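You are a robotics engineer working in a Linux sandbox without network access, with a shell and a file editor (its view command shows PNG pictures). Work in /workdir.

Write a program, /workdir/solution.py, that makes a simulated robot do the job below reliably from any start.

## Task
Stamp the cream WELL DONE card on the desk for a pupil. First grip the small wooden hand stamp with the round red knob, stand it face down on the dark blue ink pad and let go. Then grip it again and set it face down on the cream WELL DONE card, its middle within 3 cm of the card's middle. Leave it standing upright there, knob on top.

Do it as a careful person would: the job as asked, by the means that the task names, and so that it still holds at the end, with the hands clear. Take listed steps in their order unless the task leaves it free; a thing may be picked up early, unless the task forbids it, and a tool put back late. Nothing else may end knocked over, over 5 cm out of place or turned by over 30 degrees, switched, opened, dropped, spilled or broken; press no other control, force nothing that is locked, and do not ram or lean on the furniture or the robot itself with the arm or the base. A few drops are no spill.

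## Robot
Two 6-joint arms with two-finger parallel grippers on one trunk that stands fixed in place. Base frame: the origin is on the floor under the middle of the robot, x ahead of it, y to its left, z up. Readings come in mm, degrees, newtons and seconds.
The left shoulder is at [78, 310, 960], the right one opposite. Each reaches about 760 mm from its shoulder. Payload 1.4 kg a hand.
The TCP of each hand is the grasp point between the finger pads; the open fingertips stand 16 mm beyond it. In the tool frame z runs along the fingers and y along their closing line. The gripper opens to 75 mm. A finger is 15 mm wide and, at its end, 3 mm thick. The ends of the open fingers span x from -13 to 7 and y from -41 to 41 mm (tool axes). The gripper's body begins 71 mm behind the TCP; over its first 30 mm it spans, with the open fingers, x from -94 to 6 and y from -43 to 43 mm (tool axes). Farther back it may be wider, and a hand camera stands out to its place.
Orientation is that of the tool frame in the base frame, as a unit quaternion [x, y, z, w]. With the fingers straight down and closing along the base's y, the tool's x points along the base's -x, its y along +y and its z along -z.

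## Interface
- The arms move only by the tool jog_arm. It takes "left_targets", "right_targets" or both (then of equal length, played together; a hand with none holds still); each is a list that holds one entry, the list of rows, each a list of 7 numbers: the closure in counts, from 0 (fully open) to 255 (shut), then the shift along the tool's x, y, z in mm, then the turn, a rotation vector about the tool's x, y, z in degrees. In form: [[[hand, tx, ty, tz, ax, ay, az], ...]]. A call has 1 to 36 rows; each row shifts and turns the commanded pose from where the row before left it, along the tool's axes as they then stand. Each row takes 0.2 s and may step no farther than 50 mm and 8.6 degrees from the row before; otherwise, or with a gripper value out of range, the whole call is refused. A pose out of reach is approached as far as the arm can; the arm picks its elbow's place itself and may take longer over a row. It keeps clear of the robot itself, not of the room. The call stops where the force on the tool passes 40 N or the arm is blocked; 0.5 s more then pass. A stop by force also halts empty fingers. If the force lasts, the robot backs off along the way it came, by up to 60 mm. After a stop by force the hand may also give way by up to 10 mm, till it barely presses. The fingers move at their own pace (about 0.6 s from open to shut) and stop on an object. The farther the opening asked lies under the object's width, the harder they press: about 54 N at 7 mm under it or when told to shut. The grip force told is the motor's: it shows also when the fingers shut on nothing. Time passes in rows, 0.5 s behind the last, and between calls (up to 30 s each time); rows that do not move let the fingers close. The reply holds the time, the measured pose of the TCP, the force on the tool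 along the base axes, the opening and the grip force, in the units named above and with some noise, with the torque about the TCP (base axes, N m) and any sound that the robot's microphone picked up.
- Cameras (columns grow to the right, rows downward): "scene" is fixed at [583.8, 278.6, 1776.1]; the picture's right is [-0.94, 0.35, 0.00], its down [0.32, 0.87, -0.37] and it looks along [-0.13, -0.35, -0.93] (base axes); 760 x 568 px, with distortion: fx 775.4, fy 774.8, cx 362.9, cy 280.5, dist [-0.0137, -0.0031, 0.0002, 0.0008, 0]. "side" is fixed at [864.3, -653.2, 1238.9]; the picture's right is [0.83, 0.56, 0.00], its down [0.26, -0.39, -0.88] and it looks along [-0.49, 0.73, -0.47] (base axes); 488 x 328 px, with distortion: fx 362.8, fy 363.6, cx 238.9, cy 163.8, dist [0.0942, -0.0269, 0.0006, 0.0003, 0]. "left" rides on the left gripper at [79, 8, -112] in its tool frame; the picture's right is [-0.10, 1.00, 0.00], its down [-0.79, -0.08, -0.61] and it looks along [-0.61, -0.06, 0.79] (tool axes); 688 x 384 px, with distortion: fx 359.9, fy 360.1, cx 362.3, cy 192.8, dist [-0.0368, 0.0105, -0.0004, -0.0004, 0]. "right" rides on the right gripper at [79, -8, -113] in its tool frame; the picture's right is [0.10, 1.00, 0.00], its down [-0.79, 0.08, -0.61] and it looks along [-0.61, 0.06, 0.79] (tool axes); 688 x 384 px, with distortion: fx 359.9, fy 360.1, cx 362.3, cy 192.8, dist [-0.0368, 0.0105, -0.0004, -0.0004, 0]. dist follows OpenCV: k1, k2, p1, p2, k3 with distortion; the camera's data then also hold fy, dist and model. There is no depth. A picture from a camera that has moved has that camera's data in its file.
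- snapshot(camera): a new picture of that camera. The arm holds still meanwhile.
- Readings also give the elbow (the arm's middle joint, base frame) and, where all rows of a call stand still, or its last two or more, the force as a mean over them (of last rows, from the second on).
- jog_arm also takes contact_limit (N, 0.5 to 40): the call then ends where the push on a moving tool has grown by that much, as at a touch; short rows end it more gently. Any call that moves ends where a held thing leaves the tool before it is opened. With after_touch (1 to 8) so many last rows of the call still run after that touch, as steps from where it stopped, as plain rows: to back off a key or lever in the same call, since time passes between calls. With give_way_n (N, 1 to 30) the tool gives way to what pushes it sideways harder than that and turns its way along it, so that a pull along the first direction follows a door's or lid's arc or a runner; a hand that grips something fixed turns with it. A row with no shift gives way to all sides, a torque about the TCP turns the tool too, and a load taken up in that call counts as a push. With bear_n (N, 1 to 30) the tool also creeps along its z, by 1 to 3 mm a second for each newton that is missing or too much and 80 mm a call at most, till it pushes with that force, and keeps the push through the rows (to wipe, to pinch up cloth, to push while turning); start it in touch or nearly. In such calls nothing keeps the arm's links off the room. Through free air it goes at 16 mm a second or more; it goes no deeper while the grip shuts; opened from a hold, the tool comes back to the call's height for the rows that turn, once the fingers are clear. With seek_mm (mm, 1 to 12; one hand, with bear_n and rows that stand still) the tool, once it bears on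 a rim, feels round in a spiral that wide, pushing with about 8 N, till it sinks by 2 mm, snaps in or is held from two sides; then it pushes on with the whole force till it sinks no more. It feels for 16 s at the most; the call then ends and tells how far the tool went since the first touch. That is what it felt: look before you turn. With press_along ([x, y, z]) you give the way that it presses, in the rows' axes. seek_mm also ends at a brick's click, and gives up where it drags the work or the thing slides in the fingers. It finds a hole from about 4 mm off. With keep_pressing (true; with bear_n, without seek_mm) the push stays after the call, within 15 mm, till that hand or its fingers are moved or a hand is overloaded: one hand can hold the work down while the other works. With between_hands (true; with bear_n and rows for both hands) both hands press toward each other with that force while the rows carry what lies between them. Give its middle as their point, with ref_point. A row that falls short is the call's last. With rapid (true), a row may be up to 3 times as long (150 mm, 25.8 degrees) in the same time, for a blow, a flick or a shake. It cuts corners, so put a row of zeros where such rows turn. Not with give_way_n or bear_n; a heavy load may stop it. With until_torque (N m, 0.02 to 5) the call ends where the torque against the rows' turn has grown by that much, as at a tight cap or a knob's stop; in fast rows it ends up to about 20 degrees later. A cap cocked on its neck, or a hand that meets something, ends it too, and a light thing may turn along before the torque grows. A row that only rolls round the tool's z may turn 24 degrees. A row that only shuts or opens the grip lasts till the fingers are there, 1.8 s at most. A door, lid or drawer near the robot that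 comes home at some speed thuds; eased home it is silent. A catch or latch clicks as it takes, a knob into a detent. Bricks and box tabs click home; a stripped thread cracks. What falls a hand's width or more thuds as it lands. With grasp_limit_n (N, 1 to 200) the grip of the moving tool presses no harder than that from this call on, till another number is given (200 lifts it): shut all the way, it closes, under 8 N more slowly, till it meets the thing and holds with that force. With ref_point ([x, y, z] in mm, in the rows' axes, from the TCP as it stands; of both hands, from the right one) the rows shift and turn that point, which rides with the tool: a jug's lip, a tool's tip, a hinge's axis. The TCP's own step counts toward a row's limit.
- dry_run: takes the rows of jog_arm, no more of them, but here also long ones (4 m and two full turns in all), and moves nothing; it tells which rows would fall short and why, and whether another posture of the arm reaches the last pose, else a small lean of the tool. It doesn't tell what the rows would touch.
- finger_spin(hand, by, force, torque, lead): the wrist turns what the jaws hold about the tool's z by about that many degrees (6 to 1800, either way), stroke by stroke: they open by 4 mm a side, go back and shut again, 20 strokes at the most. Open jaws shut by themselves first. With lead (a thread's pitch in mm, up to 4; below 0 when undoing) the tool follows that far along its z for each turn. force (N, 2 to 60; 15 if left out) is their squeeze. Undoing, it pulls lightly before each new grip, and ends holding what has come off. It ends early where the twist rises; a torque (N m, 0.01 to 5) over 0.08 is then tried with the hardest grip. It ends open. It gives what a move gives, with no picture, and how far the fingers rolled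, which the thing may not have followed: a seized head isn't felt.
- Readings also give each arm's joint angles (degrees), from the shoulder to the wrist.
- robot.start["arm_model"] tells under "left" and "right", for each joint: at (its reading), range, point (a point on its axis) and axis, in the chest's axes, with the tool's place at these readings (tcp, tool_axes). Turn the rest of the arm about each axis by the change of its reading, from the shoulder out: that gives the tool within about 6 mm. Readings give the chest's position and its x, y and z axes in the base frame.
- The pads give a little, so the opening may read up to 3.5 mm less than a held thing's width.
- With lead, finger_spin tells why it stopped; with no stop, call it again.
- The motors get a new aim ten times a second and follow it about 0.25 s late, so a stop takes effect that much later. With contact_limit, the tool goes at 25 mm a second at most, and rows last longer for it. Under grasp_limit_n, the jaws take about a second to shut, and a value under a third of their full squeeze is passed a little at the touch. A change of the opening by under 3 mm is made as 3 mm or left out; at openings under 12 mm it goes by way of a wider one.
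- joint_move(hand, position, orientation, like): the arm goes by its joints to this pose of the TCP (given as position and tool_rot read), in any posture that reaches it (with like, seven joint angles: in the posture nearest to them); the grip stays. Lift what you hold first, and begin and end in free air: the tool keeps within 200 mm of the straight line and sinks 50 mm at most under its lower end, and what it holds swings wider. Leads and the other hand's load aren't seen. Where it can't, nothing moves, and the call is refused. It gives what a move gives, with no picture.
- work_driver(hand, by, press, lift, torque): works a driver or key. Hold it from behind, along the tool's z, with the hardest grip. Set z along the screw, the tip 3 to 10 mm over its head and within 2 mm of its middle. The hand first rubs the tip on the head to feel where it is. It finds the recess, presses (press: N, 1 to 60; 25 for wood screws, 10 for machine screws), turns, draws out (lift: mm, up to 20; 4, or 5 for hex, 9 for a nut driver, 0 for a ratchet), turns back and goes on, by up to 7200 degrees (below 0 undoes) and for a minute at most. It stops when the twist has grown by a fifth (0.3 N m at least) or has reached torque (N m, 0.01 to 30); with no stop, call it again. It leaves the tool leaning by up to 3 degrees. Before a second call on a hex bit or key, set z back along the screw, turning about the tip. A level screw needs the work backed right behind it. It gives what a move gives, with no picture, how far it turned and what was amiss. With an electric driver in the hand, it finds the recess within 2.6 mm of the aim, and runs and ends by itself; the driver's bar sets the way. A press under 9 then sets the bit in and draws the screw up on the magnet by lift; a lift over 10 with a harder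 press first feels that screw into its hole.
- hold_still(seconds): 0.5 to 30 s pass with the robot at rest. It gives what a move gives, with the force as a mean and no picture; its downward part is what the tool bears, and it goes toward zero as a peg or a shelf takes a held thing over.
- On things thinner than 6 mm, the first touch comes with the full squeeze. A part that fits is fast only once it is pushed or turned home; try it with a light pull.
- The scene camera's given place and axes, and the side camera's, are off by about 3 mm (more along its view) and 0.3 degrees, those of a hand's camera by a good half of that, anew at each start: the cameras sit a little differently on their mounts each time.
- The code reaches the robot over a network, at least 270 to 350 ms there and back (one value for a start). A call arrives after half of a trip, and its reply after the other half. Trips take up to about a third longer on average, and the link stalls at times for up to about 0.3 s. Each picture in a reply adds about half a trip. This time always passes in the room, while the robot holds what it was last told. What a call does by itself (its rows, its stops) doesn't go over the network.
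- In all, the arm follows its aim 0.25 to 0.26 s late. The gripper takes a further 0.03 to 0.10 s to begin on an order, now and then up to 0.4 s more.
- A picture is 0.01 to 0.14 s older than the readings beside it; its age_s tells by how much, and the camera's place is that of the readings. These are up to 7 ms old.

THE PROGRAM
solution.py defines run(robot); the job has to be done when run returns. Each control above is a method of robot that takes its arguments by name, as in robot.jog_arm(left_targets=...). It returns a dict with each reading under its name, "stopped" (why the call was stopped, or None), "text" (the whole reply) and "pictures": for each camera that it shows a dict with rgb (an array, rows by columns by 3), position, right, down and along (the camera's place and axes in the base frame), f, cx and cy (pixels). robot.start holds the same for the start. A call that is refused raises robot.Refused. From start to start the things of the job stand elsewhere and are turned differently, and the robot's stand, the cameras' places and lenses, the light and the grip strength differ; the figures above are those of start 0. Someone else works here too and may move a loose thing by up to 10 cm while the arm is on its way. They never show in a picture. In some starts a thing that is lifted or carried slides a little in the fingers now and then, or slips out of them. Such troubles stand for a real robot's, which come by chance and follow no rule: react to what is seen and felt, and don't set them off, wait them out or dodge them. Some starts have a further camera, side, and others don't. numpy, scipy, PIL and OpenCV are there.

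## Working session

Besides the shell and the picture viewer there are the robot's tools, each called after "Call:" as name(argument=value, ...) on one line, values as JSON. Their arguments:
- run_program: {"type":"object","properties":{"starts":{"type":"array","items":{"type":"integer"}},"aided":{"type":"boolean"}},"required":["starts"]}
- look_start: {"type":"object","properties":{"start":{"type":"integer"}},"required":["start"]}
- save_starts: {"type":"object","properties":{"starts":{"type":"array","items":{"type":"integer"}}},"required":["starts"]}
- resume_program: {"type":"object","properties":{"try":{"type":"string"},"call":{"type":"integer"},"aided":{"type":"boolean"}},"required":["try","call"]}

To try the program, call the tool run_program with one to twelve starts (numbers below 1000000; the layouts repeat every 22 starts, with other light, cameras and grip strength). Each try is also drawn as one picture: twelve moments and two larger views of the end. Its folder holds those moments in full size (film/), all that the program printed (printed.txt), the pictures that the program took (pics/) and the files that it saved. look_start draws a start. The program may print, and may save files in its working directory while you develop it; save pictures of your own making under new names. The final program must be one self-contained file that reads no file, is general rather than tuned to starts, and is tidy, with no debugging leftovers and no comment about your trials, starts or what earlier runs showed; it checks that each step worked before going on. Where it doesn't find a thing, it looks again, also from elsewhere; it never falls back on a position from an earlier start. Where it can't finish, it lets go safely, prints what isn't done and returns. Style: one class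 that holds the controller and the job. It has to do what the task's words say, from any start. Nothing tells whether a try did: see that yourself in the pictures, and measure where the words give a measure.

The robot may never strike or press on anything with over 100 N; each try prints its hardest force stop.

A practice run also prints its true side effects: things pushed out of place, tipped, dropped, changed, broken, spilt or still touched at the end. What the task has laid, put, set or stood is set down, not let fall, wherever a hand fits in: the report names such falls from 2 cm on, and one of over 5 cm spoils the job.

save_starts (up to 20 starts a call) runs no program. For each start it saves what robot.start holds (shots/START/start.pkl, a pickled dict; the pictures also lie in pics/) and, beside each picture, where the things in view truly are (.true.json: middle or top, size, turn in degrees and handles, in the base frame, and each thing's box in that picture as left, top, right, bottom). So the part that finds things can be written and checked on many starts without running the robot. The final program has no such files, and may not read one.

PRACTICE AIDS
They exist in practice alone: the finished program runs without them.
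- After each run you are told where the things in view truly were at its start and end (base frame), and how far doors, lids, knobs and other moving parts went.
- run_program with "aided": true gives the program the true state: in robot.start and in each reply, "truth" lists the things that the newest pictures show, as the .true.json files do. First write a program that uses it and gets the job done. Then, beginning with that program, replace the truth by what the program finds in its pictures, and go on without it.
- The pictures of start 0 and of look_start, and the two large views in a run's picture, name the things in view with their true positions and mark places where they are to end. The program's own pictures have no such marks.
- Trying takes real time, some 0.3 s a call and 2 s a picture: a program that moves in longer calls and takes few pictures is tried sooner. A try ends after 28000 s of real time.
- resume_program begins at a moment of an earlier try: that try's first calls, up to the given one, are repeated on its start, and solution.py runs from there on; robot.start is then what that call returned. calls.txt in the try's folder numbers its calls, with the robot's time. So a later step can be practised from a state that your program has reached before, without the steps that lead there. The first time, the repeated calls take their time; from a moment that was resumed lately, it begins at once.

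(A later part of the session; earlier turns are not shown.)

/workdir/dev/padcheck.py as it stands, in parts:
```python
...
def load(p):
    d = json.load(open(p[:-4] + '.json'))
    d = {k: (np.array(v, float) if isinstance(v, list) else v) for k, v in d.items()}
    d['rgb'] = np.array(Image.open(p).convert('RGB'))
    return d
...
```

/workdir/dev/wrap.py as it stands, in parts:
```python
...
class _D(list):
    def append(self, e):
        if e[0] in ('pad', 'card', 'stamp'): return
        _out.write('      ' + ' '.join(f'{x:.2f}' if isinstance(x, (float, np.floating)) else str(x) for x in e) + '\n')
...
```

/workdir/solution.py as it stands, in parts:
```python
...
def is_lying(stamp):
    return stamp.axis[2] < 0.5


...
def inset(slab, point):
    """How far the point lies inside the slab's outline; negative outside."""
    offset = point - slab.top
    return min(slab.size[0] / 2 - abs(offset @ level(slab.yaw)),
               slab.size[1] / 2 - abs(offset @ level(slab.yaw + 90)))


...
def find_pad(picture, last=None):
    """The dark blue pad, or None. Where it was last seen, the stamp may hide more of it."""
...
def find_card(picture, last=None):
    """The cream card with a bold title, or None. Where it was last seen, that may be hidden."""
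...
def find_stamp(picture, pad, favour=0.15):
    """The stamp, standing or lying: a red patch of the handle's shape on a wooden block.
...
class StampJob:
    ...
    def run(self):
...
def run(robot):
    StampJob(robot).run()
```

View /workdir/dev/endcheck_all.png

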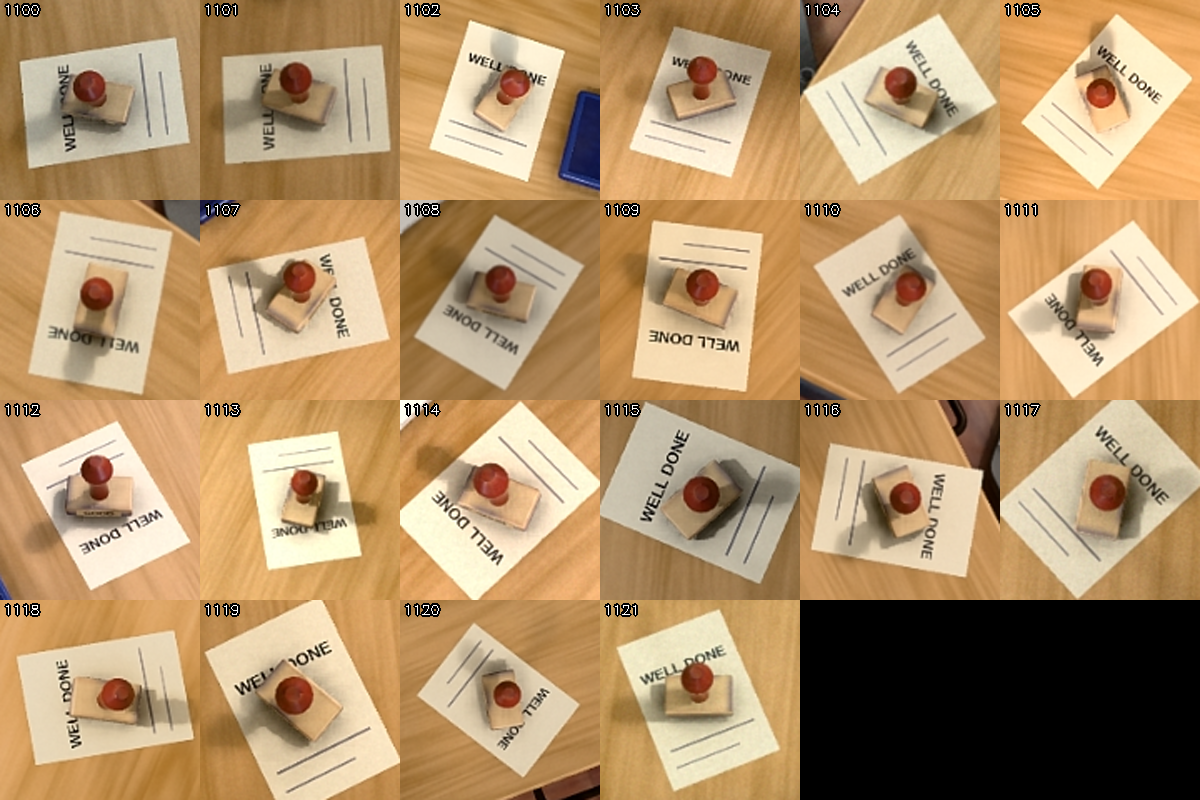

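```bash
cd /workdir && cat > dev/seqcheck.py <<'EOF'
import sys, glob, os
sys.path.insert(0, '/workdir'); sys.path.insert(0, '/workdir/dev')
import numpy as np
from multiprocessing import Pool
import solution as S
from padcheck import load
def one(run):
    files = sorted(glob.glob(run + '/pics/*_scene.png'))[1:]
    first = load(files[0]); pad, card = S.find_pad(first), S.find_card(first)
    seq = []
    for f in files:
        n = int(os.path.basename(f)[:3])
        if glob.glob(f'{run}/pics/{n - 1:03d}_[lr]*.png'): continue
        st = S.find_stamp(load(f), pad)
        w = '?' if st is None else 'lying' if S.is_lying(st) else 'pad' if S.inset(pad, st.knob) > 0 else 'card' if S.inset(card, st.knob) > 0 else 'desk%s' % (np.round(st.knob[:2] / 10).astype(int) * 10)
        if not seq or seq[-1] != w: seq.append(w)
    return run[-4:] + ' ' + ' > '.join(seq)
if __name__ == '__main__':
    runs = sorted(glob.glob('runs/019_*') + glob.glob('runs/020_*'), key=lambda r: r[-4:])
    print('\n'.join(Pool(4).map(one, runs)))
EOF
python3 dev/seqcheck.py 2>&1 | tail -24 | cut -c1-160; grep -nE "open\(|imwrite|\.save|np\.load|truth|pickle" solution.py; cmp solution.py runs/020_start1121/solution.py && echo same
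```

```text
1100 desk[530  80] > pad > card
1101 desk[560 150] > pad > card
1102 desk[600  40] > pad > card
1103 desk[680  40] > desk[580   0] > pad > card
1104 desk[550  70] > pad > card
1105 desk[660  70] > desk[610   0] > pad > card
1106 desk[550 110] > pad > card
1107 desk[470 100] > pad > card
1108 desk[590 210] > desk[540 -90] > pad > card
1109 desk[620 180] > pad > card
1110 desk[550  30] > pad > card
1111 desk[490 110] > pad > card
1112 desk[620 220] > pad > card
1113 desk[650  80] > desk[660  80] > desk[ 500 -120] > pad > card
1114 desk[510 170] > pad > card
1115 desk[670 100] > desk[ 490 -130] > pad > card
1116 desk[650 -50] > pad > card
1117 desk[710 180] > desk[530 -40] > pad > card
1118 desk[470 -10] > pad > card
1119 desk[620 170] > pad > card
1120 desk[490 220] > pad > card
1121 desk[540 220] > ? > pad > card
same
```

```bash
cd /workdir && cat > dev/two.py <<'EOF'
import sys, glob, os
sys.path.insert(0, '/workdir'); sys.path.insert(0, '/workdir/dev')
import numpy as np, cv2
from PIL import Image
import solution as S
from padcheck import load
tiles = []
for run in ('runs/020_start1121', 'runs/019_start1113'):
    files = sorted(glob.glob(run + '/pics/*_scene.png'))[1:]
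    pad = S.find_pad(load(files[0]))
    print(run, ' '.join(os.path.basename(f)[:-4] for f in sorted(glob.glob(run + '/pics/*.png'))))
    for f in files[:4]:
        pic = load(f); st = S.find_stamp(pic, pad)
        print(' ', os.path.basename(f), None if st is None else st.knob.round(1))
        im = cv2.resize(pic['rgb'], (380, 284)); cv2.putText(im, run[-4:] + ' ' + os.path.basename(f), (3, 14), 0, 0.5, (255, 255, 255), 1)
        tiles.append(im)
Image.fromarray(np.vstack([np.hstack(tiles[:4]), np.hstack(tiles[4:])])).save('dev/two_view.png')
EOF
python3 dev/two.py | cut -c1-500; sed -n 1,37p runs/020_start1121/calls.txt | cut -c1-60 | paste -sd'|'
```

```text
runs/020_start1121 000_left 000_right 000_scene 000_side 004_scene 007_left 009_left 012_left 015_left 019_left 020_scene 022_left 024_scene 026_left 027_scene 035_scene 036_scene 039_right 041_right 044_right 047_right 051_right 052_scene 054_right 055_scene 057_right 058_scene 067_scene
  004_scene.png [536.1 220.4 801.4]
  020_scene.png None
  024_scene.png None
  027_scene.png None
runs/019_start1113 000_left 000_right 000_scene 000_side 004_scene 005_scene 008_left 010_left 013_left 016_left 019_left 027_scene 030_right 032_right 035_right 037_right 041_right 042_scene 044_right 045_scene 047_right 048_scene 057_scene 058_scene 061_right 063_right 066_right 068_right 072_right 073_scene 075_right 076_scene 078_right 079_scene 088_scene
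  004_scene.png [654.1  79.7 801.4]
  005_scene.png [655.   80.  801.4]
  027_scene.png [ 500.6 -120.6  801.4]
  042_scene.png None
1 4.0 s jog_arm|2 8.2 s jog_arm|3 8.6 s snapshot|4 13.7 s jog_arm|5 14.0 s snapshot|6 17.1 s jog_arm|7 17.4 s snapshot|8 19.8 s jog_arm|9 20.2 s snapshot|10 22.7 s jog_arm|11 24.5 s jog_arm|12 24.9 s snapshot|13 27.0 s jog_arm|14 28.5 s jog_arm|15 28.8 s snapshot|16 29.5 s snapshot|17 34.2 s jog_arm|18 34.5 s snapshot|19 35.2 s snapshot|20 38.0 s jog_arm|21 38.3 s snapshot|22 39.0 s snapshot|23 41.9 s jog_arm|24 43.0 s jog_arm|25 44.4 s jog_arm|26 46.9 s jog_arm|27 52.3 s jog_arm|28 52.6 s snapshot|29 55.0 s snapshot|30 60.2 s jog_arm|31 60.5 s snapshot|32 63.8 s jog_arm|33 64.1 s snapshot|34 66.6 s jog_arm|35 66.9 s snapshot|36 69.3 s jog_arm|37 71.2 s jog_arm
```

View /workdir/dev/two_view.png

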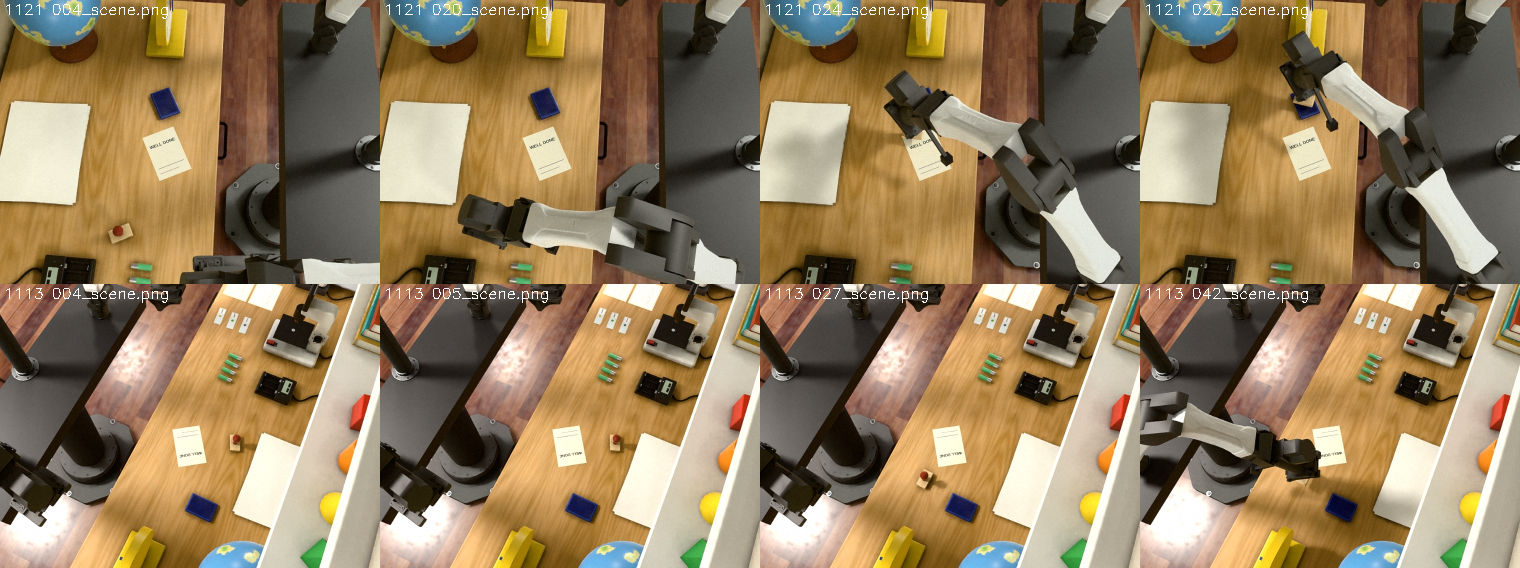

